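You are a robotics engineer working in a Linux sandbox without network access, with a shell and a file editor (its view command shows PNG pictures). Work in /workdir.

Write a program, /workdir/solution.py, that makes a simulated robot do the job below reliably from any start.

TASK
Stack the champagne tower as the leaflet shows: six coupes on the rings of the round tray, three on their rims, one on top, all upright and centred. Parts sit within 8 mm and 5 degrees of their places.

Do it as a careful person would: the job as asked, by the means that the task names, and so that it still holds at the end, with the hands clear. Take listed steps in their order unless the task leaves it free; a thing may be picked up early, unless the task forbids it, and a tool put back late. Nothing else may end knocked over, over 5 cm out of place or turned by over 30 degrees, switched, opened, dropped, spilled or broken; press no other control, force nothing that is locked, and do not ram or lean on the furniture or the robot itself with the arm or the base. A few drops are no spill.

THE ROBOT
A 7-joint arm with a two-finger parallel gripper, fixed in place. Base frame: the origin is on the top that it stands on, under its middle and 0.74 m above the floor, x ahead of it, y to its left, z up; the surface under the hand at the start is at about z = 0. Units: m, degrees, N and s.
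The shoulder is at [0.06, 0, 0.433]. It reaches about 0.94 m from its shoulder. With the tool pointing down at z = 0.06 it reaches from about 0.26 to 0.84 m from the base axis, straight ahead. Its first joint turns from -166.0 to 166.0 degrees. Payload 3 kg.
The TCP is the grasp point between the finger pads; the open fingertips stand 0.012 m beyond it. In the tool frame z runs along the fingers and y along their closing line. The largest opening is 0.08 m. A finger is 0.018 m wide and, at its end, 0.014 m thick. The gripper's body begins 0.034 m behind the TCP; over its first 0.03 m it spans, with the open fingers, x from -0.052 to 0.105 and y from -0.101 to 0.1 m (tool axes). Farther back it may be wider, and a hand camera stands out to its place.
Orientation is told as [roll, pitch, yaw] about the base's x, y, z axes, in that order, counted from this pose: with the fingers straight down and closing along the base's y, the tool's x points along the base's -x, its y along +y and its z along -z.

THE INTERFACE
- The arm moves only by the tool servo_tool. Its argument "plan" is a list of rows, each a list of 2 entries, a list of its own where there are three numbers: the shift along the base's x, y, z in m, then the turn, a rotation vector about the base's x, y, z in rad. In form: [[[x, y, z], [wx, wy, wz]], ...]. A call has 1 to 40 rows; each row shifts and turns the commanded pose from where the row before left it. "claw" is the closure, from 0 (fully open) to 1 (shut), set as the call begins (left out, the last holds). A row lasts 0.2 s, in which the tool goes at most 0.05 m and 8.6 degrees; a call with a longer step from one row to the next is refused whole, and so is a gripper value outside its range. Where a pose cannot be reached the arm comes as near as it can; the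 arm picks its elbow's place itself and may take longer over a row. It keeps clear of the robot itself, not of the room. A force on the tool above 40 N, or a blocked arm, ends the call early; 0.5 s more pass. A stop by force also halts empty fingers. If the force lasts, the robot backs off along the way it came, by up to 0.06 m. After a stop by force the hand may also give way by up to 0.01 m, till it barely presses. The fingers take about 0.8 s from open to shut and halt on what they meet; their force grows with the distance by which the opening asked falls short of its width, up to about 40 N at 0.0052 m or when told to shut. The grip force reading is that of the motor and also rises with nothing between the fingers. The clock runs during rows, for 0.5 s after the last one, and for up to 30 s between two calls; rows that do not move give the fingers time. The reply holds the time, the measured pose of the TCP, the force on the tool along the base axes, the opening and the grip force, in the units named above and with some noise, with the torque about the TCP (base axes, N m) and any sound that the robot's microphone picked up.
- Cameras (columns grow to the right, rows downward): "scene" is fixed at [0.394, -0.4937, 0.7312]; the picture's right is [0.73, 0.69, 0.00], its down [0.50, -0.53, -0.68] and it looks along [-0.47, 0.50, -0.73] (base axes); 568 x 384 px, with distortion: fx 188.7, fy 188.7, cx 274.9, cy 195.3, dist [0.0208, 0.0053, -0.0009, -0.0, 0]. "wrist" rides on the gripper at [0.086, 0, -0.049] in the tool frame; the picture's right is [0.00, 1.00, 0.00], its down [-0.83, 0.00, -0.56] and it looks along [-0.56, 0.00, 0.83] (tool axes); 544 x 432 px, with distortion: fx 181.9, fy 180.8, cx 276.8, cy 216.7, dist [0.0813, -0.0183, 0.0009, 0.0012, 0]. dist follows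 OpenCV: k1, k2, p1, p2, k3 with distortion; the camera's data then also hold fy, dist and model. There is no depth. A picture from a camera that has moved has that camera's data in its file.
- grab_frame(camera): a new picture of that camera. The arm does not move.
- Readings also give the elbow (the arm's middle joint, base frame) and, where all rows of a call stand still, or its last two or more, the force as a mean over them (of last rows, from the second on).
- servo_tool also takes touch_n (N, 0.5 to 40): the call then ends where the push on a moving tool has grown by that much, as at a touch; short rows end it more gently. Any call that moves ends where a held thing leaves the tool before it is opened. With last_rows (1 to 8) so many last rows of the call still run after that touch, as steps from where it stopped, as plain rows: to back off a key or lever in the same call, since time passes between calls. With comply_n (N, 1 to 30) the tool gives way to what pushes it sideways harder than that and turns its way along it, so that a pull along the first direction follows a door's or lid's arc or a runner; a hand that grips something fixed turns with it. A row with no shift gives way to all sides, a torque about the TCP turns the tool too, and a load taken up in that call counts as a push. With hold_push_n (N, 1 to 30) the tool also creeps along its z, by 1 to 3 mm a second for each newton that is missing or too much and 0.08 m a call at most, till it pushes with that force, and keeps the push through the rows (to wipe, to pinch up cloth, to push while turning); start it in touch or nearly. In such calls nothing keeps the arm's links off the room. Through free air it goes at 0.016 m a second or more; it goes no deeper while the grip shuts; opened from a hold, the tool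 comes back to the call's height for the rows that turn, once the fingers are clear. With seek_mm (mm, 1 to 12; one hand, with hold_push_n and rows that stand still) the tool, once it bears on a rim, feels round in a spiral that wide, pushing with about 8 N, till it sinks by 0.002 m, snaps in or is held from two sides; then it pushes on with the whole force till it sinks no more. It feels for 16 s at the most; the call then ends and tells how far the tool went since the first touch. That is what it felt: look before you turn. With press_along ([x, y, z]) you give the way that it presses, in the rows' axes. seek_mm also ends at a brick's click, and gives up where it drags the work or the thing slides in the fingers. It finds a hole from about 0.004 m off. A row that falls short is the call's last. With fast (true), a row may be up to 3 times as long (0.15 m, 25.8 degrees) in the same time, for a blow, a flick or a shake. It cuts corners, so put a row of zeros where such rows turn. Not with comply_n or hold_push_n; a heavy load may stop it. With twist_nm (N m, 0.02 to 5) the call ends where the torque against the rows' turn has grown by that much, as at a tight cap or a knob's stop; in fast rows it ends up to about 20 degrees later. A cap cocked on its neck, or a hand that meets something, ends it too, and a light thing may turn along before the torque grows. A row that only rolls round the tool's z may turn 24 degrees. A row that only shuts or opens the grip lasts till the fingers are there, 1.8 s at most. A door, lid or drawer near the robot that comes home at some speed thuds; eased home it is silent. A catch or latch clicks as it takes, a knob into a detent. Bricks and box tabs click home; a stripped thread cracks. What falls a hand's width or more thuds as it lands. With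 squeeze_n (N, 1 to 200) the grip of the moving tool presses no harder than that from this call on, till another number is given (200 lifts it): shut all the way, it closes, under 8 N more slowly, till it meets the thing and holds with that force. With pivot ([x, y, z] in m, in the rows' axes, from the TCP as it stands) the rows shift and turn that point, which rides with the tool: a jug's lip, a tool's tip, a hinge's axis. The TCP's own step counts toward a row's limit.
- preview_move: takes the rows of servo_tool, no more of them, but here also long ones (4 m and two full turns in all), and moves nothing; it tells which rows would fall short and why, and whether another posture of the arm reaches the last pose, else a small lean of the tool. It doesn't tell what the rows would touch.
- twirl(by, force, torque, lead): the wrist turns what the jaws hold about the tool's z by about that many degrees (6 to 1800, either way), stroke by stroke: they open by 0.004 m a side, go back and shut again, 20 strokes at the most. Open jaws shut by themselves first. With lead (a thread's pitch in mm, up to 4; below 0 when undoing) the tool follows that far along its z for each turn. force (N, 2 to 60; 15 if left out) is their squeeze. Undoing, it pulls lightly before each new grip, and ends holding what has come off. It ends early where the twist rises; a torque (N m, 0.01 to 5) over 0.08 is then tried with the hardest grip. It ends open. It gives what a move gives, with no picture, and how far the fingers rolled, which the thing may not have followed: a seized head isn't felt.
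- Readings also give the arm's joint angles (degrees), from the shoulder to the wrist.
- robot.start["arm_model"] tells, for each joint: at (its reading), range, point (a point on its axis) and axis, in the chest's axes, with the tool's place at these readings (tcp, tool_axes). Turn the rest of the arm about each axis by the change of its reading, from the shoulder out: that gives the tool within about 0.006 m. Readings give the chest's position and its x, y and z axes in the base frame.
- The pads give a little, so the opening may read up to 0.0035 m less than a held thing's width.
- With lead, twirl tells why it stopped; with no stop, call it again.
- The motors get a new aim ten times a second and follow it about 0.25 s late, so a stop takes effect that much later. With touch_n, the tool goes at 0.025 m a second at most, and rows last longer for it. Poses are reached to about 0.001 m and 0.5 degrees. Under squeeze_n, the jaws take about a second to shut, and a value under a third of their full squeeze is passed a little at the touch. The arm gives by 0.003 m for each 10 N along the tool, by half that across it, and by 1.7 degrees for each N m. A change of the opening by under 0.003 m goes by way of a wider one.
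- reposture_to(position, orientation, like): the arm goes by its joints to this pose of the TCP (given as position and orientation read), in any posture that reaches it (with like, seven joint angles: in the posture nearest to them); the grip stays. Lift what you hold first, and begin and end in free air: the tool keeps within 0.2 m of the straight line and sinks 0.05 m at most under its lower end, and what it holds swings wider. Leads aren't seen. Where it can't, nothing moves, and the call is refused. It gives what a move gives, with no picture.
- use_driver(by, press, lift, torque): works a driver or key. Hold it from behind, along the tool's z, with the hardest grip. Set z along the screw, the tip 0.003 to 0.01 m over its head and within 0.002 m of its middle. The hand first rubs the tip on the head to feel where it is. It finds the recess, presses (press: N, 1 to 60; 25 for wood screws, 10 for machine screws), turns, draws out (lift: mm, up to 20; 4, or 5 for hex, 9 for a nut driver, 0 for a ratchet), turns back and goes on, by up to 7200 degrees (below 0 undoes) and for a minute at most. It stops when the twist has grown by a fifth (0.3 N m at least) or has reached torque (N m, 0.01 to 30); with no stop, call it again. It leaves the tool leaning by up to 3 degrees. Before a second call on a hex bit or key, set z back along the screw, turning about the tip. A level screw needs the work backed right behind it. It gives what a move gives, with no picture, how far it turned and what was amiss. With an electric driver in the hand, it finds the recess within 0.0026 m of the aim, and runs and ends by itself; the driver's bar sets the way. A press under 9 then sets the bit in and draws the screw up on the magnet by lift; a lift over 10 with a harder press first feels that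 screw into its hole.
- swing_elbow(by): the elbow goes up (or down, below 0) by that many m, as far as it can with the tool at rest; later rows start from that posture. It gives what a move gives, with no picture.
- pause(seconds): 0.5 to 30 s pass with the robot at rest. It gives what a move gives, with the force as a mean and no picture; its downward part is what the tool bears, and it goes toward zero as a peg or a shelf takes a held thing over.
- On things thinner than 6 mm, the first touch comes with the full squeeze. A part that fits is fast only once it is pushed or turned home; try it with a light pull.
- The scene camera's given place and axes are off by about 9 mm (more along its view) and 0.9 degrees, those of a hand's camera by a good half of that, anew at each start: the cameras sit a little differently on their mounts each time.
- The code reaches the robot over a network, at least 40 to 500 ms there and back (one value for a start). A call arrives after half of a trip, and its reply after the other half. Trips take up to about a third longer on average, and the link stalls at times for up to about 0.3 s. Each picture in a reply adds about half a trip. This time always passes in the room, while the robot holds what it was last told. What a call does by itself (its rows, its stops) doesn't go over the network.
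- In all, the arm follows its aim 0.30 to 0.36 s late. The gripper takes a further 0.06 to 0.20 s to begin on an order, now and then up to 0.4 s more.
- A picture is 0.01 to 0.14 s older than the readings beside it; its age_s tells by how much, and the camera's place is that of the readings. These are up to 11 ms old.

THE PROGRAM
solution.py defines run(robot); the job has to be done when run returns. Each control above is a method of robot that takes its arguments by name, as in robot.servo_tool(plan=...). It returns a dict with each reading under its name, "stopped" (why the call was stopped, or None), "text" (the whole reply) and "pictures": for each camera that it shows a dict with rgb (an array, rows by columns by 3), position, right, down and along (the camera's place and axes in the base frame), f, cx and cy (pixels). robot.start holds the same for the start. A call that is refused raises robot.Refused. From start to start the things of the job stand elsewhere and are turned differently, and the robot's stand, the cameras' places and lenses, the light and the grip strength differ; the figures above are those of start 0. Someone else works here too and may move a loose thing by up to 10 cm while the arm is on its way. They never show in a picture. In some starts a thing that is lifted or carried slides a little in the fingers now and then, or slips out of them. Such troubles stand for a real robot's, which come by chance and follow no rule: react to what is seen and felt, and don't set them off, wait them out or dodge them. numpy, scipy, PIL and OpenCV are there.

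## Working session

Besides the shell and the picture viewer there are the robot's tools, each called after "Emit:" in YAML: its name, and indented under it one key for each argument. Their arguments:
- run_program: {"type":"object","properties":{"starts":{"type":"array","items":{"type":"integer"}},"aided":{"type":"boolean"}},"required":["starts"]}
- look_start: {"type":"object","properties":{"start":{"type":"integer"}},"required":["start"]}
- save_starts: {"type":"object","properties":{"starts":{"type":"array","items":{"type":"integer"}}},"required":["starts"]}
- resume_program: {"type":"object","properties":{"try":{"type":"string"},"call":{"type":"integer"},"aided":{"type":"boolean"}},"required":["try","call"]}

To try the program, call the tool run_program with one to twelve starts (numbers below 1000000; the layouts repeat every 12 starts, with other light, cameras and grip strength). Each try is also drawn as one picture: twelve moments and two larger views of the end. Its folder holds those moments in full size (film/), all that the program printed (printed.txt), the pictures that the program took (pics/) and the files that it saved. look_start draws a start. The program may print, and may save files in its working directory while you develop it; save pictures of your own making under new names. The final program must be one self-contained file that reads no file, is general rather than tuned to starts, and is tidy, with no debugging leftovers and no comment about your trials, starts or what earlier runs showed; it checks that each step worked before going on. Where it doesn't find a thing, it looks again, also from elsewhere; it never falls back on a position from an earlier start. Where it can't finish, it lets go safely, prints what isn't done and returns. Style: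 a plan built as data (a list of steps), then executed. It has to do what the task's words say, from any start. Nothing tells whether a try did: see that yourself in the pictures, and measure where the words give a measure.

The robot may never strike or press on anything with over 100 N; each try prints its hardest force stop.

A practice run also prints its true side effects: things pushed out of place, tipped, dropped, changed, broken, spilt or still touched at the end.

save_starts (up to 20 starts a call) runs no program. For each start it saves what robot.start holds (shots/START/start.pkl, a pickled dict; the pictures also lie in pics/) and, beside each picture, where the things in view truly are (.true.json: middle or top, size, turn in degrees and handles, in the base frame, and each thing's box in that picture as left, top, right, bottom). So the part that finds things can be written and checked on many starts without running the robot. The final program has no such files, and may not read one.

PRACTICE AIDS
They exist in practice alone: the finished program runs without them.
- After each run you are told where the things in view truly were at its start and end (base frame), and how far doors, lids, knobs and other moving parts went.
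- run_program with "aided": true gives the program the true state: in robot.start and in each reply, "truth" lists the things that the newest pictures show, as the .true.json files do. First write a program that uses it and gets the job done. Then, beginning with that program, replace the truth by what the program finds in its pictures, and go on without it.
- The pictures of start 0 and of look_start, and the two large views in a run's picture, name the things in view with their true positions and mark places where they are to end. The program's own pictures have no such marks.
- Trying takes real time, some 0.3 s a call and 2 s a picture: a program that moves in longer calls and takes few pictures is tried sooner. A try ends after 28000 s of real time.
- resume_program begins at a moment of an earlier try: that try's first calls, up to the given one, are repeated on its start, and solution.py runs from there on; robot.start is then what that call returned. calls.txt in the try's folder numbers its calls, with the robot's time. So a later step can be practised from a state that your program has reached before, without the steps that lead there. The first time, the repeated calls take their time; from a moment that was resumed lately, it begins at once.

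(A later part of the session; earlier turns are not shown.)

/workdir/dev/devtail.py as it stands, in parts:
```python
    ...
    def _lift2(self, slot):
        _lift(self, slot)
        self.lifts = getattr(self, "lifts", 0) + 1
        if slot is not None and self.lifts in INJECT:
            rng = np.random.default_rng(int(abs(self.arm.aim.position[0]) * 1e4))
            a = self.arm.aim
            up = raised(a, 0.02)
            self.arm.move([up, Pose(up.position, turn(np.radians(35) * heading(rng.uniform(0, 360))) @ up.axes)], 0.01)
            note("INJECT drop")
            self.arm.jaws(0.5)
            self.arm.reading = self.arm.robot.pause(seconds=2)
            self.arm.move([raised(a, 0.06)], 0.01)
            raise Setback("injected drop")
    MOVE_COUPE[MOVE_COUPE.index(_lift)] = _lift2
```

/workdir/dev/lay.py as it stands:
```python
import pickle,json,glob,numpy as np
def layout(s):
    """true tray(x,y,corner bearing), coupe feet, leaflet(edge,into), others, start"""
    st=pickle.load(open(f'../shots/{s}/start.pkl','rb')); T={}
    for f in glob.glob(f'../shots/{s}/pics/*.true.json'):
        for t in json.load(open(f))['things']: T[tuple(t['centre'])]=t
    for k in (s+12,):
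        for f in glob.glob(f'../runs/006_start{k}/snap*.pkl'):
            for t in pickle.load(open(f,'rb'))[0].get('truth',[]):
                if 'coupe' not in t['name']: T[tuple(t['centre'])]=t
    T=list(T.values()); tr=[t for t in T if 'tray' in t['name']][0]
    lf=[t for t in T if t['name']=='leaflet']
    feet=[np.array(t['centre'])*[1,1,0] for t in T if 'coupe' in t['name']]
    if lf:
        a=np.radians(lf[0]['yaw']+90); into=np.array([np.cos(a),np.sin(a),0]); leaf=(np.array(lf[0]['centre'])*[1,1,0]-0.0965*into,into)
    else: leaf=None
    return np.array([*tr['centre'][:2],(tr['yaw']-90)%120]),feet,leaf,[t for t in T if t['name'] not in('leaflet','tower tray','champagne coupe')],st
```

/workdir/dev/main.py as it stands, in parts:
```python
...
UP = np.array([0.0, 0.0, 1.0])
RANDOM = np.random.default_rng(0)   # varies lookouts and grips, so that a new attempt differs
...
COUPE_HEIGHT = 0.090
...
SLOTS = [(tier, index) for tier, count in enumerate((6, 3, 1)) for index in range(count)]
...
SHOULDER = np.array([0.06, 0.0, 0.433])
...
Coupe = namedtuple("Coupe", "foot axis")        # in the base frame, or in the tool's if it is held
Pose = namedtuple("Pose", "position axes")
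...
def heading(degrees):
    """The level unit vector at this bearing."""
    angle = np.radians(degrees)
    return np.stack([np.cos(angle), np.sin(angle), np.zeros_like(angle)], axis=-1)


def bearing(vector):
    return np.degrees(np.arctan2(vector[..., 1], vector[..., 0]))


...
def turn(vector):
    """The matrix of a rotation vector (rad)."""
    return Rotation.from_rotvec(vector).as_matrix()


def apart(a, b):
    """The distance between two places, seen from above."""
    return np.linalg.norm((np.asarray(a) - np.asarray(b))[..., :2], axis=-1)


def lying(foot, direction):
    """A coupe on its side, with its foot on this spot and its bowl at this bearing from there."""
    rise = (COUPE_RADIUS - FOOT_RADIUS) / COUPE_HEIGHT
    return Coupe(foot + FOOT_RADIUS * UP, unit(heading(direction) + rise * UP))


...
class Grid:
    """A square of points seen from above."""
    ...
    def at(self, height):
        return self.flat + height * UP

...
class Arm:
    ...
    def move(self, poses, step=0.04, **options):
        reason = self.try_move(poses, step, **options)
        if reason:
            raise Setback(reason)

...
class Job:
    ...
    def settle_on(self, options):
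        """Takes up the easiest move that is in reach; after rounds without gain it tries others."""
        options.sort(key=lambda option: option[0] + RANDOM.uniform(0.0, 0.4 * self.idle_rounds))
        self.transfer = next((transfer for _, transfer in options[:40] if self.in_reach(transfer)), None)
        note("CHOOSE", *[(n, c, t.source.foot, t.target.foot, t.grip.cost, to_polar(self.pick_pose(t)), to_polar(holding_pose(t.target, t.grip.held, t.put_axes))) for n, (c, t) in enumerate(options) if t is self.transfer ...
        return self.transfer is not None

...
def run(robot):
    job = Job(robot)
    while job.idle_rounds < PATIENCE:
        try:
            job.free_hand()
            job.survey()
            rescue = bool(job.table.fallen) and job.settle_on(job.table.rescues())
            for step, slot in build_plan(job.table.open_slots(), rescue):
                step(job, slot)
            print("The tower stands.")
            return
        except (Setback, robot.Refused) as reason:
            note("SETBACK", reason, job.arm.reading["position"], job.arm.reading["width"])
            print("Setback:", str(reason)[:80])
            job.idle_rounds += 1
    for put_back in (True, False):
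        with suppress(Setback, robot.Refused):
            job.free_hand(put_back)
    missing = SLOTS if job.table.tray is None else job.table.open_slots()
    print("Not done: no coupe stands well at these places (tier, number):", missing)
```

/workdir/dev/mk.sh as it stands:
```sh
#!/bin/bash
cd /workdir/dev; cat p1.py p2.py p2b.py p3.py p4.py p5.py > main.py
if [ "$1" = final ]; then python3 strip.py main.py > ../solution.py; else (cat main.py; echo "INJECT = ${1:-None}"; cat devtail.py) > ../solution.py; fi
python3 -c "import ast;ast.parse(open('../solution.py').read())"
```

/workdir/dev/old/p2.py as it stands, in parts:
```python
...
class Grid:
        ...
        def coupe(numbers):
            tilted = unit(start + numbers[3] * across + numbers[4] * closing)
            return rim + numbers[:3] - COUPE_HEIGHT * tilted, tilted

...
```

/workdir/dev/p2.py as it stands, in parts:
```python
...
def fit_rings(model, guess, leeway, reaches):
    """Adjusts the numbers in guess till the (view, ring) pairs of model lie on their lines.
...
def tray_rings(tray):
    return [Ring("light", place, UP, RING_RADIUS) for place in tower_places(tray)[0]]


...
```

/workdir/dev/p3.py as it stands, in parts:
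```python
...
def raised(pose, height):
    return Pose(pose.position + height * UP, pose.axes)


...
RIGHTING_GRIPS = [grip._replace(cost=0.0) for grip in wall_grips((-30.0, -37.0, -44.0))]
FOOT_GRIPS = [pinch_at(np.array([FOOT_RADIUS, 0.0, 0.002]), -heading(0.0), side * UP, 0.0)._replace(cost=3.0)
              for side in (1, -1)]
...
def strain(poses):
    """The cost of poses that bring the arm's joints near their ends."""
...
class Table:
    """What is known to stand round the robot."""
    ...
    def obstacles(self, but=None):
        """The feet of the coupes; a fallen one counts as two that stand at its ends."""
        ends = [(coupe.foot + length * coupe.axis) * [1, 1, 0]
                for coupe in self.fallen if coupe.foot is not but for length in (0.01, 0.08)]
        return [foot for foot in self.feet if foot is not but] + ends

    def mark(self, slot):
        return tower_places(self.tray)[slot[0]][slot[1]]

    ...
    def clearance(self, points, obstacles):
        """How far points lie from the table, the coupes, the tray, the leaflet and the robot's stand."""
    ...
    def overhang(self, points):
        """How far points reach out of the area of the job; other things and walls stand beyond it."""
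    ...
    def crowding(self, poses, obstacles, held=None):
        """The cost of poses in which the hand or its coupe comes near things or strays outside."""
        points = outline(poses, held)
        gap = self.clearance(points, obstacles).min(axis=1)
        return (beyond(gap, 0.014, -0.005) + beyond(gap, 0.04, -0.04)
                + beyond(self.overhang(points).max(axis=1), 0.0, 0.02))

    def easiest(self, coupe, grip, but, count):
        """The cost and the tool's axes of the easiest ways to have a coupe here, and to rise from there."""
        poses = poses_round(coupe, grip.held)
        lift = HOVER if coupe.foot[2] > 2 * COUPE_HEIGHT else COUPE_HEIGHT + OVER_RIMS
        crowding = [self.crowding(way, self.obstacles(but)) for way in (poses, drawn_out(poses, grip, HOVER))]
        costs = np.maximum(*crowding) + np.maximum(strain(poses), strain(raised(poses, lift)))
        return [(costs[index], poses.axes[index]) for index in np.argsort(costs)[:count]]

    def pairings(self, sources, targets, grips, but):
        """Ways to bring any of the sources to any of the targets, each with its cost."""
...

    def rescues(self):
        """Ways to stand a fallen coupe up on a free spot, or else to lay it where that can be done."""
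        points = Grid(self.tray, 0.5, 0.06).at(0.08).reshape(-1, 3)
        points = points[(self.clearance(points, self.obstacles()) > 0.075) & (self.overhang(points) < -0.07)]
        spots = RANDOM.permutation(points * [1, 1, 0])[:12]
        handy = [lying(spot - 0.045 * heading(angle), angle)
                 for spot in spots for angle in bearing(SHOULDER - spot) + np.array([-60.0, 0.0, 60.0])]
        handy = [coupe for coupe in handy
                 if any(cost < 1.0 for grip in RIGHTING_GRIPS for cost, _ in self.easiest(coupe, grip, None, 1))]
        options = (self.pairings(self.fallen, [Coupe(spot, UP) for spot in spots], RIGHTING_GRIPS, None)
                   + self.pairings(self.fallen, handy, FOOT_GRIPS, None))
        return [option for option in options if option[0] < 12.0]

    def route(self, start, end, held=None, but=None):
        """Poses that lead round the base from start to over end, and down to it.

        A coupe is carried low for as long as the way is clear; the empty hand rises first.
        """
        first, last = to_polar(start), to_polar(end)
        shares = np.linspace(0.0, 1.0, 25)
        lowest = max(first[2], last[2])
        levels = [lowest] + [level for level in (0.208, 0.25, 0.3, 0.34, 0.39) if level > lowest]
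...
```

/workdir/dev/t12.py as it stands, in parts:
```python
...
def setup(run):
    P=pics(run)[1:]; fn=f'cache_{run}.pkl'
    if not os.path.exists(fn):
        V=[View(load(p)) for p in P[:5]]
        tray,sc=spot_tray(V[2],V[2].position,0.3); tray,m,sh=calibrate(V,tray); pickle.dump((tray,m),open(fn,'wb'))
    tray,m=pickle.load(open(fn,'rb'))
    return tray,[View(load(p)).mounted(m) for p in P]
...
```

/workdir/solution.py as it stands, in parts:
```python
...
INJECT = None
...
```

```bash
cd /workdir/dev; python3 - <<'E'
s=open('p3.py').read()
i=s.index('    def rescues(self)'); j=s.index('    def route(self')
s=s[:i]+'''    def rescues(self, fallen):
        """Ways to stand a fallen coupe up on a free spot, or else to lay it where that can be done."""
        def free(foot):
            rim = foot * [1, 1, 0] + 0.08 * UP
            return (self.clearance(rim, self.obstacles(fallen.foot)) > 0.058) & (self.overhang(rim) < -0.065)

        def handy(coupe):
            return (free(coupe.foot) and free(coupe.foot + COUPE_HEIGHT * coupe.axis)
                    and any(cost < 1.5 for grip in RIGHTING_GRIPS for cost, _ in self.easiest(coupe, grip, fallen.foot, 1)))

        spots = RANDOM.permutation(Grid(self.tray, 0.5, 0.04).at(0.0).reshape(-1, 3))
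        spots = spots[free(spots)][:24]
        laid = [lying(spot - COUPE_HEIGHT / 2 * heading(angle), angle)
                for spot in spots for angle in bearing(SHOULDER - spot) + np.arange(-90.0, 91.0, 45.0)]
        options = (self.pairings([fallen], [Coupe(spot, UP) for spot in spots], RIGHTING_GRIPS, fallen.foot)
                   + self.pairings([fallen], list(filter(handy, laid)), FOOT_GRIPS, fallen.foot))
        return [option for option in options if option[0] < 12.0]

'''+s[j:]
open('p3.py','w').write(s)
s=open('p5.py').read()
s=s.replace('''            rescue = bool(job.table.fallen) and job.settle_on(job.table.rescues())
''','''            rescue = any(job.settle_on(job.table.rescues(coupe)) for coupe in job.table.fallen)
''')
open('p5.py','w').write(s)
E
./mk.sh
cat > t14.py <<'E'
import main,time,sys
from main import *
from lay import layout
main.note=lambda *a:0
np.set_printoptions(precision=2,suppress=True,linewidth=170)
rng=np.random.default_rng(1)
for s in map(int,sys.argv[1:]):
    tray,feet,leaf,oth,st=layout(s)
    if leaf is None: leaf=layout(2)[2]
    out=[];t0=time.time()
    for k in range(14):
        T=Table(); T.tray,T.leaflet=tray,leaf; T.ever_seen=list(feet); T.feet=[np.array(T.mark(q)) for q in SLOTS[:9]]
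        while True:
            f=feet[rng.integers(10)]; p=f+rng.uniform(0,.5)*(np.append(tray[:2],0)-f)+np.append(rng.normal(0,.05,2),0); c=lying(p,rng.uniform(0,360))
            if all(T.clearance(q*[1,1,0]+.06*UP,T.feet)>.04 for q in (c.foot,c.foot+.09*c.axis)): break
        T.fallen=[c]; O=T.rescues(c)
        if O: cst,t=min(O,key=lambda o:o[0]); out.append('%s%.1f'%('F' if t.grip.cost else 'W',cst))
        else: out.append('-(%.2f,%.2f,%d)'%(*c.foot[:2],bearing(c.axis)))
    print(s,' '.join(out),round(time.time()-t0))
E
python3 t14.py 0 1 3
```

```text
0 F3.9 F4.1 W4.6 F7.4 F3.9 W4.4 F5.0 F4.7 -(0.36,0.14,88) -(0.22,-0.20,-62) F4.4 F4.3 F11.6 F3.8 30
1 F3.9 F3.7 W3.7 F5.7 F4.0 F4.1 F3.9 F4.2 F3.8 F3.7 W2.5 F3.9 F4.0 F4.3 29
3 W1.6 F4.9 F3.8 F4.0 W1.5 F3.9 -(0.22,-0.18,-127) F5.8 F4.4 F3.8 F4.5 F3.9 F4.0 F3.7 30
```

```bash
cd /workdir/dev; python3 - <<'E'
s=open('devtail.py').read()
s=s.replace('''            self.arm.move([up, Pose(up.position, turn(np.radians(35) * heading(rng.uniform(0, 360))) @ up.axes)], 0.01)
''','''            axes = turn(np.radians(35) * heading(rng.uniform(0, 360, 8))) @ up.axes
            P = Pose(np.tile(up.position, (8, 1)), axes)
            k = np.argmin(np.maximum(self.table.crowding(P, self.table.obstacles(), self.held) + strain(P), 1.5))
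            self.arm.move([up, Pose(up.position, axes[k])], 0.01)
''').replace('''            self.arm.move([raised(a, 0.06)], 0.01)
''','''            self.arm.move([raised(self.arm.aim, 0.04), raised(a, 0.06)], 0.01)
''')
open('devtail.py','w').write(s)
E
./mk.sh "(1,9)"
cat > sum.py <<'E'
import re,sys,glob,numpy as np
V='-v' in sys.argv
for d in sorted(sum((glob.glob(f'/workdir/runs/{a}_*') for a in sys.argv[1:]),[]),key=lambda d:int(d.split('start')[-1])):
    L=open(d+'/log.txt').read().split('\n'); print('==',d.split('/')[-1],end=' ')
    q=[abs(int(re.search(r'q \((\S+) (\S+) (\S+)',l).group(3))) for l in L if 'PIC' in l]; print('maxq3',max(q),'unw',sum('unwind' in l for l in L),'pics',len(q),end=' ')
    S=[l for l in L if ' survey ' in l]
    if S:
        o=np.array([x.split() for x in re.findall(r'\[(.*?)\]',S[-1])],float)
        print('final',S[-1].split()[2],len(o),'maxoff',np.linalg.norm(o,axis=1).max().round(1) if len(o) else '', end=' ')
    print('minq',min([float(x) for l in L if ' count ' in l for x in re.findall(r'[\d.]+',l)[1:]] or [0]),'rounds',sum(' count ' in l for l in L),'/',len(S))
    for l in L:
        m=re.search(r' hold .*tilt ([\d.e-]+) slid \[(.*?)\] moved ([\d.e-]+)',l)
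        if m and float(m.group(3))>4: print('   slide',l.split()[0],'slid',m.group(2),'moved',m.group(3),'tilt',m.group(1))
        if re.search('SETBACK|NEW champagne coupe .* \d\d$|NEW tower|INJECT| fallen',l) or ('TEXT' in l and 'preview' not in l and 'swing_elbow' not in l and not re.search(r'TEXT \S+ (hardest|stops so far)[^|]*(\| stops so far[^|]*)?$',l)): print('  ',l[:150])
E
```

```text
(no output)
```

Emit:
run_program:
  starts: [0,1,3]
  aided: true

```text
start 0: the program ran to its end; ended at 653 s after 353 calls; force stops 0; side effects: none; picture: runs/015_start0/film.png
truly, at the start (base frame, m): tower tray middle [0.299, -0.039, 0.008], turned -84.0 degrees; champagne coupe middle [0.226, 0.185, 0.045], turned -90.0 degrees; champagne coupe middle [0.326, 0.196, 0.045], turned -96.0 degrees; champagne coupe middle [0.43, 0.185, 0.045], turned -90.0 degrees; champagne coupe middle [0.25, 0.311, 0.045], turned -105.0 degrees; champagne coupe middle [0.406, 0.309, 0.045], turned -96.0 degrees; champagne coupe middle [0.155, -0.277, 0.045], turned -89.0 degrees; champagne coupe middle [0.279, -0.27, 0.045], turned -80.0 degrees; champagne coupe middle [0.43, -0.265, 0.045], turned -90.0 degrees; champagne coupe middle [0.226, -0.374, 0.045], turned -90.0 degrees; champagne coupe middle [0.43, -0.372, 0.045], turned -86.0 degrees; leaflet middle [0.582, -0.04, 0.133], turned -90.0 degrees
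truly, at the end (base frame, m): tower tray middle [0.299, -0.039, 0.008], turned -84.0 degrees; champagne coupe middle [0.34, 0.049, 0.05], turned -147.0 degrees; champagne coupe middle [0.2, -0.05, 0.05], turned -49.0 degrees; champagne coupe middle [0.27, -0.001, 0.05], turned -29.0 degrees; champagne coupe middle [0.348, -0.035, 0.05], turned -99.0 degrees; champagne coupe middle [0.354, -0.12, 0.05], turned -73.0 degrees; champagne coupe middle [0.153, -0.276, 0.045], turned -88.0 degrees; champagne coupe middle [0.358, 0.263, 0.036], turned 48.0 degrees; champagne coupe middle [0.277, -0.084, 0.05], turned -148.0 degrees; champagne coupe middle [0.257, -0.319, 0.036], turned -16.0 degrees; champagne coupe middle [0.247, -0.047, 0.14], turned -147.0 degrees; gold-rimmed flute middle [0.315, -0.555, 0.072], turned -90.0 degrees; lemon spiral middle [0.21, -0.592, 0.013], turned 0.0 degrees; gin miniature middle [0.415, -0.565, 0.051], turned -90.0 degrees; gold-rimmed flute middle [0.315, -0.655, 0.072], turned -90.0 degrees; garnish dish middle [0.21, -0.62, 0.005], turned -90.0 degrees
Setback: injected drop
Setback: the coupe is no longer where it was
Setback: injected drop
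Setback: the coupe slid in the fingers
Setback: a coupe still lies on its side
Setback: the arm fell short
Setback: the arm fell short
Setback: the arm fell short
Setback: the arm fell short
Setback: the arm fell short
Setback: the arm fell short
Setback: the arm fell short
Not done: no coupe stands well at these places (tier, number): [(1, 0), (1, 2), (2, 0)]

start 1: the program ran to its end; ended at 481 s after 243 calls; force stops 0; side effects: none; picture: runs/015_start1/film.png
truly, at the start (base frame, m): tower tray middle [0.476, -0.311, 0.008], turned -180.0 degrees; champagne coupe middle [0.555, -0.096, 0.045], turned -157.0 degrees; champagne coupe middle [0.686, -0.31, 0.045], turned -174.0 degrees; champagne coupe middle [0.686, -0.416, 0.045], turned -178.0 degrees; champagne coupe middle [0.749, -0.207, 0.045], turned 173.0 degrees; champagne coupe middle [0.819, -0.422, 0.045], turned -167.0 degrees; champagne coupe middle [0.233, -0.161, 0.045], turned 162.0 degrees; champagne coupe middle [0.229, -0.305, 0.045], turned -170.0 degrees; champagne coupe middle [0.234, -0.426, 0.045], turned -177.0 degrees; champagne coupe middle [0.092, -0.261, 0.045], turned 148.0 degrees; champagne coupe middle [0.082, -0.391, 0.045], turned -169.0 degrees; leaflet middle [0.46, -0.582, 0.133], turned 180.0 degrees
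truly, at the end (base frame, m): tower tray middle [0.476, -0.311, 0.008], turned 180.0 degrees; champagne coupe middle [0.44, -0.187, 0.038], turned -30.0 degrees; champagne coupe middle [0.686, -0.31, 0.045], turned -174.0 degrees; champagne coupe middle [0.686, -0.416, 0.045], turned -178.0 degrees; champagne coupe middle [0.749, -0.207, 0.045], turned 173.0 degrees; champagne coupe middle [0.819, -0.422, 0.045], turned -167.0 degrees; champagne coupe middle [0.233, -0.161, 0.045], turned 162.0 degrees; champagne coupe middle [0.229, -0.305, 0.045], turned -170.0 degrees; champagne coupe middle [0.234, -0.426, 0.045], turned -177.0 degrees; champagne coupe middle [0.092, -0.261, 0.045], turned 148.0 degrees; champagne coupe middle [0.082, -0.391, 0.045], turned -169.0 degrees; leaflet middle [0.46, -0.582, 0.133], turned 180.0 degrees
Setback: injected drop
Setback: the coupe does not come to rest at the right height
Setback: stopped in row 6: the force on the tool changed by as much as was asked; the com
Setback: the coupe does not come to rest at the right height
Setback: stopped in row 6: the force on the tool changed by as much as was asked; the com
Setback: the coupe does not come to rest at the right height
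Setback: stopped in row 6: the force on the tool changed by as much as was asked; the com
Setback: the coupe slid in the fingers
Not done: no coupe stands well at these places (tier, number): [(0, 0), (0, 5), (0, 1), (0, 4), (0, 3), (0, 2), (1, 0), (1, 1), (1, 2), (2, 0)]

start 3: the program ran to its end; ended at 1051 s after 555 calls; force stops 0; side effects: none; picture: runs/015_start3/film.png
truly, at the start (base frame, m): tower tray middle [0.547, 0.103, 0.008], turned -137.0 degrees; champagne coupe middle [0.628, 0.324, 0.045], turned -125.0 degrees; champagne coupe middle [0.711, 0.258, 0.045], turned -135.0 degrees; champagne coupe middle [0.78, 0.193, 0.045], turned -137.0 degrees; champagne coupe middle [0.709, 0.426, 0.045], turned -102.0 degrees; champagne coupe middle [0.835, 0.33, 0.045], turned -113.0 degrees; champagne coupe middle [0.257, 0.048, 0.045], turned -106.0 degrees; champagne coupe middle [0.387, -0.049, 0.045], turned -145.0 degrees; champagne coupe middle [0.461, -0.117, 0.045], turned -135.0 degrees; champagne coupe middle [0.255, -0.116, 0.045], turned -127.0 degrees; champagne coupe middle [0.379, -0.234, 0.045], turned -123.0 degrees; leaflet middle [0.737, -0.086, 0.133], turned -135.0 degrees; gin miniature middle [0.247, -0.339, 0.051], turned -135.0 degrees; gold-rimmed flute middle [0.184, -0.262, 0.072], turned -135.0 degrees; champagne piccolo middle [0.184, -0.403, 0.095], turned -135.0 degrees; gold-rimmed flute middle [0.113, -0.332, 0.072], turned -135.0 degrees
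truly, at the end (base frame, m): tower tray middle [0.547, 0.103, 0.008], turned -137.0 degrees; champagne coupe middle [0.518, 0.008, 0.05], turned -111.0 degrees; champagne coupe middle [0.582, 0.067, 0.05], turned -67.0 degrees; champagne coupe middle [0.563, 0.15, 0.05], turned -59.0 degrees; champagne coupe middle [0.549, 0.101, 0.23], turned -88.0 degrees; champagne coupe middle [0.595, 0.114, 0.14], turned 98.0 degrees; champagne coupe middle [0.531, 0.053, 0.14], turned -121.0 degrees; champagne coupe middle [0.498, 0.092, 0.05], turned -42.0 degrees; champagne coupe middle [0.48, 0.174, 0.05], turned -113.0 degrees; champagne coupe middle [0.513, 0.138, 0.14], turned -54.0 degrees; champagne coupe middle [0.644, 0.124, 0.05], turned -109.0 degrees
Setback: injected drop
Setback: a coupe still lies on its side
Setback: injected drop
Setback: no coupe for the next place is in reach
Setback: a coupe still lies on its side
Setback: a coupe still lies on its side
Setback: a coupe of the tower is off its mark
The tower stands.
```

```bash
cd /workdir/dev; python3 sum.py 015
```

```text
== 015_start0 maxq3 54 unw 0 pics 99 final 8 7 maxoff 5.0 minq 0.55 rounds 8 / 8
   #22 INJECT drop
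   #25 SETBACK injected drop (0.2895 -0.2347 0.1795) 0.0403
   #29  NEW champagne coupe (0.274 -0.264 0.036) 84
   #36 fallen ((0.6267 [ 0.2735 -0.2644 0.0356] -177.2 0.1026) (0.4397 [ 0.3613 -0.2666 0.033 ] 1.678 0.01493) (0.3356 [0.3296 0.3 0.041 ] -0.381 0.1014)
   #83 SETBACK the coupe is no longer where it was (0.4212 -0.2197 0.1335) 0.0223
   #93 fallen ((0.6489 [ 0.2736 -0.2632 0.0365] -177.1 0.1047) (0.4414 [ 0.4038 -0.3082 0.0428] 112.9 0.1516) (0.3656 [ 0.1591 -0.3414 0.0379] -31.42 0.0
   #205 fallen ((0.6683 [ 0.2736 -0.2644 0.0367] -177 0.08418) (0.2339 [ 0.3795 -0.6716 0.0322] -153.3 0.19) (0.2183 [ 0.3583 -0.2581 0.0629] 4.333 0.152
   slide #216 slid -1. -2.1 moved 4.614 tilt 2.405
   slide #218 slid -1.1 -2.  moved 4.005 tilt 0.928
   #235 INJECT drop
   #238 SETBACK injected drop (0.265 -0.3703 0.1756) 0.0405
   #242  NEW champagne coupe (0.214 -0.453 0.036) 84
   #248 fallen ((0.8175 [ 0.214 -0.4524 0.0366] -82.27 0.1295) (0.6297 [ 0.2737 -0.2636 0.0374] -177.2 0.09033) (0.4003 [ 0.2151 -0.5414 0.0358] 89.35 -0
   slide #258 slid -0.6 6.7 moved 6.588 tilt 86.53
   #258 SETBACK the coupe slid in the fingers (0.3191 -0.2702 0.0892) 0.0033
   #267  NEW champagne coupe (0.276 -0.267 0.036) 84
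   #274 fallen ((0.7778 [ 0.2137 -0.4537 0.0357] -82.42 0.1393) (0.7008 [ 0.2756 -0.2672 0.035 ] -172.8 0.1026) (0.4244 [ 0.2184 -0.5369 0.0406] 91.54 -0
   #304  NEW champagne coupe (0.358 0.263 0.036) 84
   #310 fallen ((0.7569 [ 0.2139 -0.4532 0.0357] -82.67 0.1299) (0.665 [0.3589 0.2643 0.0331] -43.9 0.07686) (0.3064 [ 0.2016 -0.5448 0.0451] -102.5 0.03
   #310 SETBACK a coupe still lies on its side (0.3554 0.1346 0.3801) 0.0222
   #320 fallen ((0.7319 [ 0.2138 -0.4531 0.0363] -82.84 0.1213) (0.6803 [0.3582 0.2633 0.0343] -44.86 0.09049) (0.3436 [ 0.2213 -0.5333 0.0351] 94.44 0.0
   #347  TEXT servo_tool out of reach, approached as far as the arm can: row 5 (row 5: joint 5, 6 at its end (1 is at the shoulder); short by 0.023 m and
   #347 SETBACK the arm fell short (0.228 -0.3633 0.2813) 0.0225
   #348  TEXT servo_tool out of reach, approached as far as the arm can: row 1 (row 1: joint 5, 6 at its end (1 is at the shoulder); short by 0.03 m and 
   #348 SETBACK the arm fell short (0.2274 -0.3627 0.2844) 0.0225
   #349  TEXT servo_tool out of reach, approached as far as the arm can: row 1 (row 1: joint 5, 6 at its end (1 is at the shoulder); short by 0.027 m and
   #349 SETBACK the arm fell short (0.2281 -0.362 0.2884) 0.0225
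   #350  TEXT servo_tool out of reach, approached as far as the arm can: row 1 (row 1: joint 5, 6 at its end (1 is at the shoulder); short by 0.028 m and
   #350 SETBACK the arm fell short (0.228 -0.3617 0.2913) 0.0225
   #351  TEXT servo_tool out of reach, approached as far as the arm can: row 1 (row 1: joint 5, 6 at its end (1 is at the shoulder); short by 0.026 m and
   #351 SETBACK the arm fell short (0.2278 -0.3606 0.2949) 0.0225
   #352  TEXT servo_tool out of reach, approached as far as the arm can: row 1 (row 1: joint 5, 6 at its end (1 is at the shoulder); short by 0.024 m and
   #352 SETBACK the arm fell short (0.2285 -0.3601 0.2978) 0.0225
   #353  TEXT servo_tool out of reach, approached as far as the arm can: row 1 (row 1: joint 5, 6 at its end (1 is at the shoulder); short by 0.025 m and
   #353 SETBACK the arm fell short (0.2283 -0.3598 0.3014) 0.0225
== 015_start1 maxq3 84 unw 0 pics 72 final 9 0 maxoff  minq 0.47 rounds 8 / 8
   #23 INJECT drop
   #26 SETBACK injected drop (0.5462 -0.1319 0.1761) 0.0398
   #30  NEW champagne coupe (0.449 -0.19 0.038) 81
   #36 fallen ((0.8158 [ 0.4493 -0.1903 0.0367] -108.5 0.1487) (0.4472 [ 0.7588 -0.4242 0.0352] -174.8 0.23) (0.3664 [ 0.1572 -0.2813 0.0391] -22.46 0.18
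   #56 SETBACK the coupe does not come to rest at the right height (0.5315 -0.1995 0.12) 0.0048
   #64  NEW champagne coupe (0.444 -0.188 0.038) 81
   #70 fallen ((0.8625 [ 0.4447 -0.1887 0.0373] -108.9 0.1559) (0.3803 [ 0.1575 -0.2821 0.0394] -21.35 0.1828) (0.3578 [ 0.0961 -0.336 0.0408] 90.67 0.15
   #84 SETBACK stopped in row 6: the force on the tool changed by as much as was asked; the commanded pose now lies on the row's line, as far along as th
   #98 fallen ((0.8442 [ 0.4435 -0.1882 0.0366] -109.6 0.144) (0.4042 [ 0.7635 -0.389 0.0276] 149.1 0.07066) (0.3617 [ 0.2276 -0.2357 0.0354] 88.78 0.101
   #119 SETBACK the coupe does not come to rest at the right height (0.4497 -0.3562 0.1209) 0.005
   #127  NEW champagne coupe (0.446 -0.19 0.038) 81
   #133 fallen ((0.8567 [ 0.4464 -0.1903 0.038 ] -108.4 0.1602) (0.4281 [ 0.7576 -0.4232 0.0376] -175.2 0.2326) (0.3297 [ 0.2252 -0.231 0.0308] -98.69 0.
   #148 SETBACK stopped in row 6: the force on the tool changed by as much as was asked; the commanded pose now lies on the row's line, as far along as t
   #164 fallen ((0.8744 [ 0.4423 -0.1878 0.0379] -109.4 0.1597) (0.4028 [ 0.154 -0.2806 0.032 ] -19.81 0.1561) (0.3453 [ 0.7704 -0.4003 0.0216] 154.7 0.1
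   #182 SETBACK the coupe does not come to rest at the right height (0.4883 -0.2728 0.1195) 0.005
   #190  NEW champagne coupe (0.438 -0.186 0.038) 81
   #196 fallen ((0.8261 [ 0.4384 -0.1861 0.0368] -110.3 0.147) (0.41 [ 0.7649 -0.3904 0.0252] 149.6 0.05865) (0.4011 [ 0.2218 -0.2347 0.0358] -90.89 0.04
   #211 SETBACK stopped in row 6: the force on the tool changed by as much as was asked; the commanded pose now lies on the row's line, as far along as t
   #228 fallen ((0.7692 [ 0.4363 -0.185 0.0352] -111.3 0.1324) (0.3869 [ 0.7691 -0.3925 0.0215] 149.9 0.09696) (0.3833 [ 0.2431 -0.2312 0.0413] -101.5 0.
   slide #237 slid  6.2 -0.1 moved 27.48 tilt 67.09
   #237 SETBACK the coupe slid in the fingers (0.4575 -0.2371 0.0804) 0.0038
== 015_start3 maxq3 59 unw 1 pics 167 final 10 10 maxoff 3.8 minq 0.4 rounds 18 / 16
   #23 INJECT drop
   #26 SETBACK injected drop (0.4072 -0.0115 0.1759) 0.0399
   #32  NEW champagne coupe (0.389 -0.041 0.036) 84
   #41 fallen ((0.7797 [ 0.389 -0.0412 0.0359] -135.4 0.1333) (0.4333 [0.8108 0.2655 0.0376] -104.2 0.1181) (0.4319 [0.6877 0.3311 0.0442] -70.86 0.09324
   slide #52 slid -0.3 7.3 moved 6.577 tilt 86.79
   #60  NEW champagne coupe (0.506 0.174 0.041) 84
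   #67 fallen ((0.7272 [0.5065 0.1732 0.0375] -61.18 0.122) (0.4056 [ 0.4184 -0.1776 0.041 ] 51.1 0.1789) (0.3847 [0.806 0.2631 0.0447] -106.3 0.1336))
   #67 SETBACK a coupe still lies on its side (0.4322 0.1775 0.3813) 0.0222
   #75 fallen ((0.6886 [0.5062 0.1742 0.037 ] -60.92 0.09669) (0.3867 [ 0.4197 -0.1798 0.0381] 51.31 0.1755) (0.3658 [0.5575 0.1028 0.0458] -58.18 0.0835
   slide #86 slid -0.9 -3.3 moved 5.265 tilt 84.97
   #246 INJECT drop
   #249 SETBACK injected drop (0.7051 0.3896 0.1765) 0.0398
   #254  NEW champagne coupe (0.683 0.431 0.036) 84
   #261 fallen ((0.7381 [0.682 0.4329 0.0342] 171.9 0.1034) (0.3369 [0.5434 0.2149 0.0491] -143.6 0.1201) (0.3167 [ 0.2229 -0.0504 0.0314] -72.47 0.07241
   #296 fallen ((0.7917 [0.6824 0.433 0.0339] 172 0.1068) (0.2981 [0.6037 0.1826 0.044 ] 126.5 0.07269) (0.2856 [ 0.2359 -0.0479 0.0343] -73.31 0.04733))
   slide #328 slid 2.6 0.5 moved 4.145 tilt 2.383
   #376 fallen ((0.8053 [0.6823 0.4327 0.0338] 172.1 0.1045) (0.4117 [0.6114 0.189 0.0403] -77.12 0.05817) (0.3447 [0.6393 0.068 0.0551] 134.9 0.07969))
   #376 SETBACK no coupe for the next place is in reach (0.4941 0.2301 0.3796) 0.023
   #385 fallen ((0.8194 [0.6821 0.4324 0.0343] 172 0.1058) (0.2922 [ 0.552 -0.0352 0.0393] 81.36 0.1144) (0.2769 [0.607 0.0113 0.0412] 29.5 0.247))
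   #412  NEW champagne coupe (0.399 -0.048 0.036) 84
   #418 fallen ((0.9081 [ 0.3995 -0.0471 0.035 ] 74.61 0.09953) (0.3564 [0.4597 0.0115 0.0251] 46.78 0.1155) (0.33 [0.5962 0.0143 0.0365] -24.13 0.1297))
   #418 SETBACK a coupe still lies on its side (0.5211 0.1682 0.3775) 0.0221
   #426 fallen ((0.8947 [ 0.3993 -0.0474 0.0347] 74.6 0.103) (0.3533 [0.4538 0.0254 0.0357] 55.54 0.04473) (0.3 [0.6147 0.193 0.0429] -56.76 0.1015))
   slide #437 slid -1.7 -2.  moved 5.483 tilt 87.45
   slide #439 slid -1.9 3.5 moved 5.555 tilt 83.32
   #449  NEW champagne coupe (0.289 -0.043 0.036) 84
   #455 fallen ((0.915 [ 0.2884 -0.0419 0.0337] 79.2 0.1046) (0.3808 [0.6493 0.1811 0.0271] 126.9 0.06984) (0.2692 [0.5547 0.2111 0.0416] 128.2 0.1828))
   #455 SETBACK a coupe still lies on its side (0.5373 0.1101 0.3787) 0.0222
   #463 fallen ((0.9456 [ 0.2887 -0.0416 0.0348] 79.1 0.105) (0.2489 [0.6134 0.1849 0.0292] 108.9 0.06766) (0.2311 [0.649 0.0567 0.0351] -75.7 0.08654))
   #528 SETBACK a coupe of the tower is off its mark (0.629 0.0223 0.379) 0.0223
   #539 fallen ((0.3242 [0.5675 0.1751 0.0331] 90.92 0.1611) (0.2689 [ 0.0983 -0.265 0.0301] -57.46 0.1375) (0.2339 [0.6413 0.1888 0.0364] 1.089 0.0269))
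   #547 fallen ((0.3794 [0.6163 0.1788 0.0235] -34.9 0.1377) (0.3603 [0.6156 0.0507 0.0423] 39.59 0.1374) (0.3289 [0.6753 0.0004 0.0313] 125.9 -0.004846)/workdir/dev/sum.py:14: SyntaxWarning: invalid escape sequence '\d'
  if re.search('SETBACK|NEW champagne coupe .* \d\d$|NEW tower|INJECT| fallen',l) or ('TEXT' in l and 'preview' not in l and 'swing_elbow' not in l and not re.search(r'TEXT \S+ (hardest|stops so far)[^|]*(\| stops so far[^|]*)?$',l)): print('  ',l[:150])
```

```bash
cd /workdir; sed -i "s/re.search('SETBACK|NEW/re.search(r'SETBACK|NEW/; s/| fallen'/'/" dev/sum.py; awk -F'[# ]' '$2>=249 && $2<=347' runs/015_start0/log.txt | grep -v "swing_elbow\|fallen\|count\|survey\|tray again" | grep -v "PIC.* 0\.3[78][0-9]*) (" | cut -c1-235
```

```text
#249 CHOOSE (0 4 [ 0.3184 -0.2614 0.0333] [0.287 0.2919 0.031 ] 3 [ 0.4 -46.1 0.1 -5.4 17.5 -42.7] [ 0.4 52.3 0.1 -6.4 -4.8 -6.6]) 16
#251  PIC wrist t 452.7 (0.3243 -0.2831 0.1019) (-5.5 17.4 -88.8) 0.0226 q (-37 25 -8 143 22 30 20)
#251  TRUE (0.274 -0.264 0.036) 84 (-0.014 0.085)
#251  NEW lemon spiral (0.21 -0.648 0.013) 30
#251 sight ([ 0.3189 -0.2619 0.0333] [-0.9939 -0.0639 0.0903]) [ 0.0005 -0.0005 0. ] [[0.6333 1. ]]
#256 pinch [-0.0008 -0.0009 0.0019] 0.0036 40.2 (0 0.4 2.1)
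#258  PIC wrist t 463.7 (0.3191 -0.2702 0.0892) (-5 17.8 -87.9) 0.0033 q (-38 26 -7 144 25 28 18)
#258  TRUE (0.275 -0.263 0.06) 90 (0.014 0.105)
#258 hold [ 0.2736 -0.2648 0.0591] tilt 86.53 slid [-0.6 6.7] moved 6.588 [[0.8667 0.9667]] 0.0033
#258 SETBACK the coupe slid in the fingers (0.3191 -0.2702 0.0892) 0.0033
#260  PIC wrist t 465.6 (0.3195 -0.2688 0.0922) (-6.5 17.9 -84.9) 0.0033 q (-35 26 -8 144 21 29 19)
#260  TRUE (0.274 -0.264 0.064) 89 (0.017 0.11)
#260 hold [ 0.273 -0.2658 0.0626] tilt 85.58 slid [-0.8 7.1] moved 0.415 [[0.8167 0.9167]] 0.0033
#267  NEW champagne coupe (0.276 -0.267 0.036) 84
#274 CHOOSE 0
#275 CHOOSE (0 3.989 [ 0.32 -0.2616 0.0304] [0.3293 0.2941 0.031 ] 3 [ 0.4 -45.8 0.1 -6.2 17.2 -38.8] [ 0.4 47.7 0.1 -6.5 -12.5 -5.3]) 12
#277  PIC wrist t 508.8 (0.3308 -0.2833 0.0986) (-5.9 17.5 -84.4) 0.0221 q (-45 25 -1 142 13 30 24)
#277  TRUE (0.276 -0.267 0.036) 84 (-0.009 0.08)
#277 sight ([ 0.32 -0.2631 0.0304] [-0.9883 -0.1133 0.1026]) [ 0. -0.0015 0. ] [[0.6667 0.9667]]
#283 pinch [-0.0002 -0.0011 -0.0002] 0.0045 40.4 (1.3 -0.6 0.5)
#285  PIC wrist t 521.1 (0.3223 -0.2724 0.0865) (-6.3 17 -85.6) 0.004 q (-44 27 -1 144 14 26 24)
#285  TRUE (0.277 -0.266 0.063) 88 (0.022 0.105)
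#285 hold [ 0.2762 -0.2677 0.0628] tilt 85.28 slid [-0.664 1.746] moved 2.829 [[0.8333 1. ]] 0.004
#287  PIC wrist t 523.4 (0.3749 -0.2117 0.0855) (-6.4 13.2 -69.5) 0.004 q (-33 26 0 146 7 22 28)
#287  TRUE (0.33 -0.22 0.062) 88 (0.018 0.106)
#287 hold [ 0.3295 -0.2218 0.0612] tilt 85.39 slid [-1.1084 1.8893] moved 1.801 [[0.8 0.9667]] 0.004
#289  PIC wrist t 530 (0.3236 0.2907 0.2073) (-8 -12.6 43.5) 0.0039 q (11 3 29 159 -59 10 55)
#289  TRUE (0.357 0.26 0.183) 87 (0.126 0.239)
#289 hold [0.3583 0.2595 0.1824] tilt 85.14 slid [-0.9 3. ] moved 1.665 [[0.8167 1. ]] 0.0039
#291  PIC wrist t 533.3 (0.3247 0.2908 0.0975) (-8.9 -12.2 44.7) 0.0039 q (13 29 24 144 -106 18 95)
#291  TRUE (0.358 0.261 0.074) 87 (0.017 0.131)
#291 hold [0.3595 0.2604 0.0736] tilt 84.68 slid [-0.3 2.3] moved 0.8209 [[0.8167 1. ]] 0.0039
#295  PIC wrist t 538.7 (0.3221 0.2918 0.0711) (-9.6 -12.1 44.8) 0.0039 q (14 34 24 142 -111 22 99)
#295  TRUE (0.356 0.261 0.048) 86 (-0.01 0.105)
#295 hold [0.3577 0.2612 0.0475] tilt 84.14 slid [-0.8 2.7] moved 0.7881 [[0.7833 0.9833]] 0.0039
#298 touch stopped in row 11: the force on the tool changed by as much [-0.0006 0.0006 0.0006] (-0.1 0.7 -0.1) 0.0039
#304  NEW champagne coupe (0.358 0.263 0.036) 84
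#310 SETBACK a coupe still lies on its side (0.3554 0.1346 0.3801) 0.0222
#321 CHOOSE (0 11.19 [ 0.2082 -0.4088 0.0308] [ 0.241 -0.3642 0.031 ] 3 [ 0.4 -67.7 0. -9.9 45. 67.8] [ 0.4 -63.8 0.1 -6.5 11.5 185.3]) 4
#323  PIC wrist t 602.9 (0.2564 -0.3987 0.0847) (-9.8 45 0.2) 0.0222 q (-42 37 -8 126 -48 50 -12)
#323  TRUE (0.214 -0.453 0.036) 84 (-0.015 0.086)
#323 sight ([ 0.2092 -0.4089 0.0308] [ 0.1242 -0.9848 0.1213]) [ 0.0009 -0.0001 0. ] [[0.7333 0.9167]]
#328 pinch [0.0002 0.0008 0.002 ] 0.0036 40.1 (-0.3 -1.2 0.5)
#330  PIC wrist t 614.1 (0.2297 -0.4063 0.0802) (-10 45.2 0.1) 0.0035 q (-44 37 -10 128 -51 48 -11)
#330  TRUE (0.213 -0.453 0.063) 86 (0.013 0.112)
#330 hold [ 0.2139 -0.454 0.0616] tilt 82.55 slid [-0.9 4.3] moved 3.747 [[0.85 0.9167]] 0.0035
#332  PIC wrist t 616.6 (0.2188 -0.3702 0.0807) (-9.6 38.1 26.1) 0.0035 q (-39 31 -17 141 -84 29 -1)
#332  TRUE (0.225 -0.418 0.06) 86 (0.008 0.113)
#332 hold [ 0.2271 -0.419 0.0593] tilt 82.78 slid [-0.9 4.8] moved 0.481 [[0.9167 0.9167]] 0.0035
#334  PIC wrist t 622.8 (0.238 -0.3637 0.2092) (-8.4 12.1 124.3) 0.0035 q (-89 20 17 129 -164 -23 -32)
#334  TRUE (0.278 -0.342 0.183) 88 (0.124 0.241)
#334 hold [ 0.2782 -0.3402 0.1824] tilt 84.29 slid [-0.7 4.8] moved 1.277 [[0.7 1. ]] 0.0035
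#336  PIC wrist t 626.1 (0.238 -0.3631 0.1034) (-8.8 12 124.6) 0.0039 q (-89 35 10 129 -142 -11 -62)
#336  TRUE (0.278 -0.341 0.077) 88 (0.019 0.134)
#336 hold [ 0.2782 -0.3392 0.0759] tilt 84.53 slid [-0.9 5.3] moved 0.8552 [[0.75 0.9833]] 0.0039
#341  PIC wrist t 632.7 (0.2395 -0.3646 0.0754) (-9.1 11.9 125.1) 0.0039 q (-91 40 12 126 -142 -8 -64)
#341  TRUE (0.279 -0.343 0.048) 88 (-0.009 0.106)
#341 hold [ 0.2792 -0.3401 0.0479] tilt 84.39 slid [-0.7 5.5] moved 0.8571 [[0.8 0.9833]] 0.0039
#344 touch stopped in row 11: the force on the tool changed by as much [-0.001 -0.0009 0.0013] (-0.6 0.2 -0.4) 0.0039
#347  TEXT servo_tool out of reach, approached as far as the arm can: row 5 (row 5: joint 5, 6 at its end (1 is at the shoulder); short by 0.023 m and 1.0 degrees) (0.228 -0.3633 0.2813) 0.0225 (-96.3 11.2 22.3 129.3 -163.7 -32.6 -33.8
#347 SETBACK the arm fell short (0.228 -0.3633 0.2813) 0.0225
```

```bash
cd /workdir; awk -F'[# ]' '$2>=515' runs/015_start3/log.txt | grep "count\|survey\|tray again\|stand\|unw" | cut -c1-235; grep -h unwind -B2 runs/015_start3/log.txt | cut -c1-200; for d in runs/013_*; do echo -n "$d "; grep -o "q (.*)" $d/log.txt | tr -d 'q()' | awk '{a=$5<0?-$5:$5; if(a>m)m=a; if(n==""||$6<n)n=$6} END{print m,n}'; done; grep -h " count " runs/013_*/log.txt | tr -d '()' | awk '{m=1;for(i=3;i<=NF;i++) if($i<m)m=$i; printf "%s/%d ", m, NF-2}'
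```

```text
#516 stand [0.5463 0.1033 0.185 ] [ 0.0019 -0.0007 0. ] [[1. 0.7667]]
#528 tray again [ 0.5 0.1 13.5] [0.0003 0.0017 0.019 ] [0.5 0.6111 0.4444 0.5222]
#528 count (0.79 0.67 0.67 0.62 0.65 0.4 0.48 0.74 0.79 0.66 0.42 0.79)
#528 survey 10 ((0 5)) ([ 2.3 -2.2] [0.4 0.8] [-1.1 -1.9] [-1.9 1. ] [3. 1.8] [0.8 0.1] [-0.8 0.5] [-2.3 -3.4] [ 2. -1.5])
#539 tray again [ 0.5 0.1 13.5] [0.0012 0.0015 0.0024] [0.5472 0.5889 0.4806 0.4833]
#539 count (0.81 0.68 0.68 0.53 0.43 0.59 0.7 0.74 0.58 0.82)
#547 count (0.82 0.79 0.73 0.76 0.64 0.41 0.83 0.8 0.74 0.89)
#555 count (0.82 0.83 0.85 0.79 0.63 0.61 0.86 0.86 0.81 0.89)
#555 survey 10 () ([ 3. -2.3] [0.3 0.5] [-0.4 -2. ] [-1.2 0.5] [ 1.9 -1.2] [2.6 0.6] [ 1.3 -0. ] [-0.5 0.4] [-0.9 -3.2] [ 2.5 -1.4])
#102  TEXT swing_elbow out of reach, approached as far as the arm can: row 1 (0.5665 0.2458 0.1384) 0.0229 (70.1 50.9 -24.9 126.6 63.1 -26.3 -7.1)
#104  TEXT swing_elbow out of reach, approached as far as the arm can: row 1 (0.4703 -0.0027 0.3787) 0.0229 (127.8 10.4 -134 132.3 16.4 78.1 15.4)
#105 unwind (5.7 -7.3 -10.4 132.7 9.1 76.3 22) (0.4697 -0.0032 0.3785)
runs/013_start24 65 -1
runs/013_start25 33 -2
runs/013_start26 39 -1
runs/013_start27 45 8
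runs/013_start28 53 9
runs/013_start29 57 9
runs/013_start31 61 -4
runs/013_start35 60 -11
0.85/10 0.8/10 0.58/10 0.48/10 0.43/10 0.65/10 0.42/8 0.44/10 0.42/9 0.49/10 0.65/10 0.73/10 0.51/10 0.45/7 0.52/10 0.58/10 0.79/10 0.48/10 0.49/9 0.56/10 0.68/9 0.56/10 0.62/10 0.48/10 0.45/10 0.56/9 0.54/10 0.54/10 0.79/10 0.73/10 0.71/9 0.76/9 0.78/9 0.42/8 0.54/9 0.52/9 0.47/9 0.53/9 0.52/9 0.43/8 0.49/9 0.53/9 0.85/10 0.7/10 0.62/10 0.52/10 0.83/10 0.84/10 0.77/10 0.53/10 0.52/10 
```

```bash
cd /workdir/dev; cat > t15.py <<'E'
from t12 import *
for run in sorted(os.path.basename(d) for d in glob.glob('../runs/013_*')):
    tray,V=setup(run); L=open(f'../runs/{run}/log.txt').read().split('\n')
    idx=-1;out=[];out2=[]
    for l in L:
        if 'PIC wrist' in l: idx+=1
        m=re.search(r' stand \[(.*?)\]',l)
        if m and float(m.group(1).split()[2])<0.01:
            def sh(v,tr):
                t,s=fit_rings(lambda n:[(v,r) for r in tray_rings(n)],tr,np.array([.005,.005,3.]),(3,2)); return np.sort(s)[-2:].mean(),1000*apart(t[:2],tr[:2])
            out.append('%.2f/%.1f'%sh(V[idx],tray)); out2.append('%.2f'%max(sh(V[idx],tray+d)[0] for d in ([.03,0,0],[0,.05,5],[-.02,-.02,0])))
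    print(run,' '.join(out),'|',' '.join(out2))
E
python3 t15.py
```

```text
013_start24 0.92/0.9 1.00/0.8 0.87/0.5 0.83/0.7 0.84/0.4 0.77/2.0 | 0.26 0.32 0.27 0.34 0.33 0.36
013_start25 1.00/0.3 0.89/0.3 0.92/0.8 0.62/1.0 0.71/0.7 0.63/1.1 | 0.25 0.27 0.18 0.29 0.28 0.27
013_start26 1.00/0.1 0.89/0.2 0.83/0.6 0.64/0.9 0.84/0.6 0.53/0.4 | 0.22 0.28 0.22 0.29 0.32 0.34
013_start27 0.91/0.4 0.81/0.4 0.83/1.0 0.84/0.5 0.87/1.1 0.61/0.2 | 0.25 0.33 0.32 0.33 0.27 0.33
013_start28 0.92/0.4 0.73/0.2 0.82/0.5 0.74/1.5 0.80/0.6 0.57/0.5 | 0.29 0.33 0.30 0.27 0.26 0.35
013_start29 0.92/0.3 0.90/0.5 0.77/0.4 0.59/0.8 0.67/1.5 0.52/0.8 | 0.20 0.25 0.28 0.28 0.26 0.24
013_start31 0.83/0.2 1.00/0.0 0.86/0.4 0.87/0.6 0.76/0.9 0.74/1.1 | 0.28 0.34 0.40 0.32 0.43 0.40
013_start35 0.93/0.6 0.82/0.6 0.90/0.6 0.85/0.9 0.66/0.4 0.69/1.4 | 0.34 0.28 0.38 0.22 0.31 0.32
```

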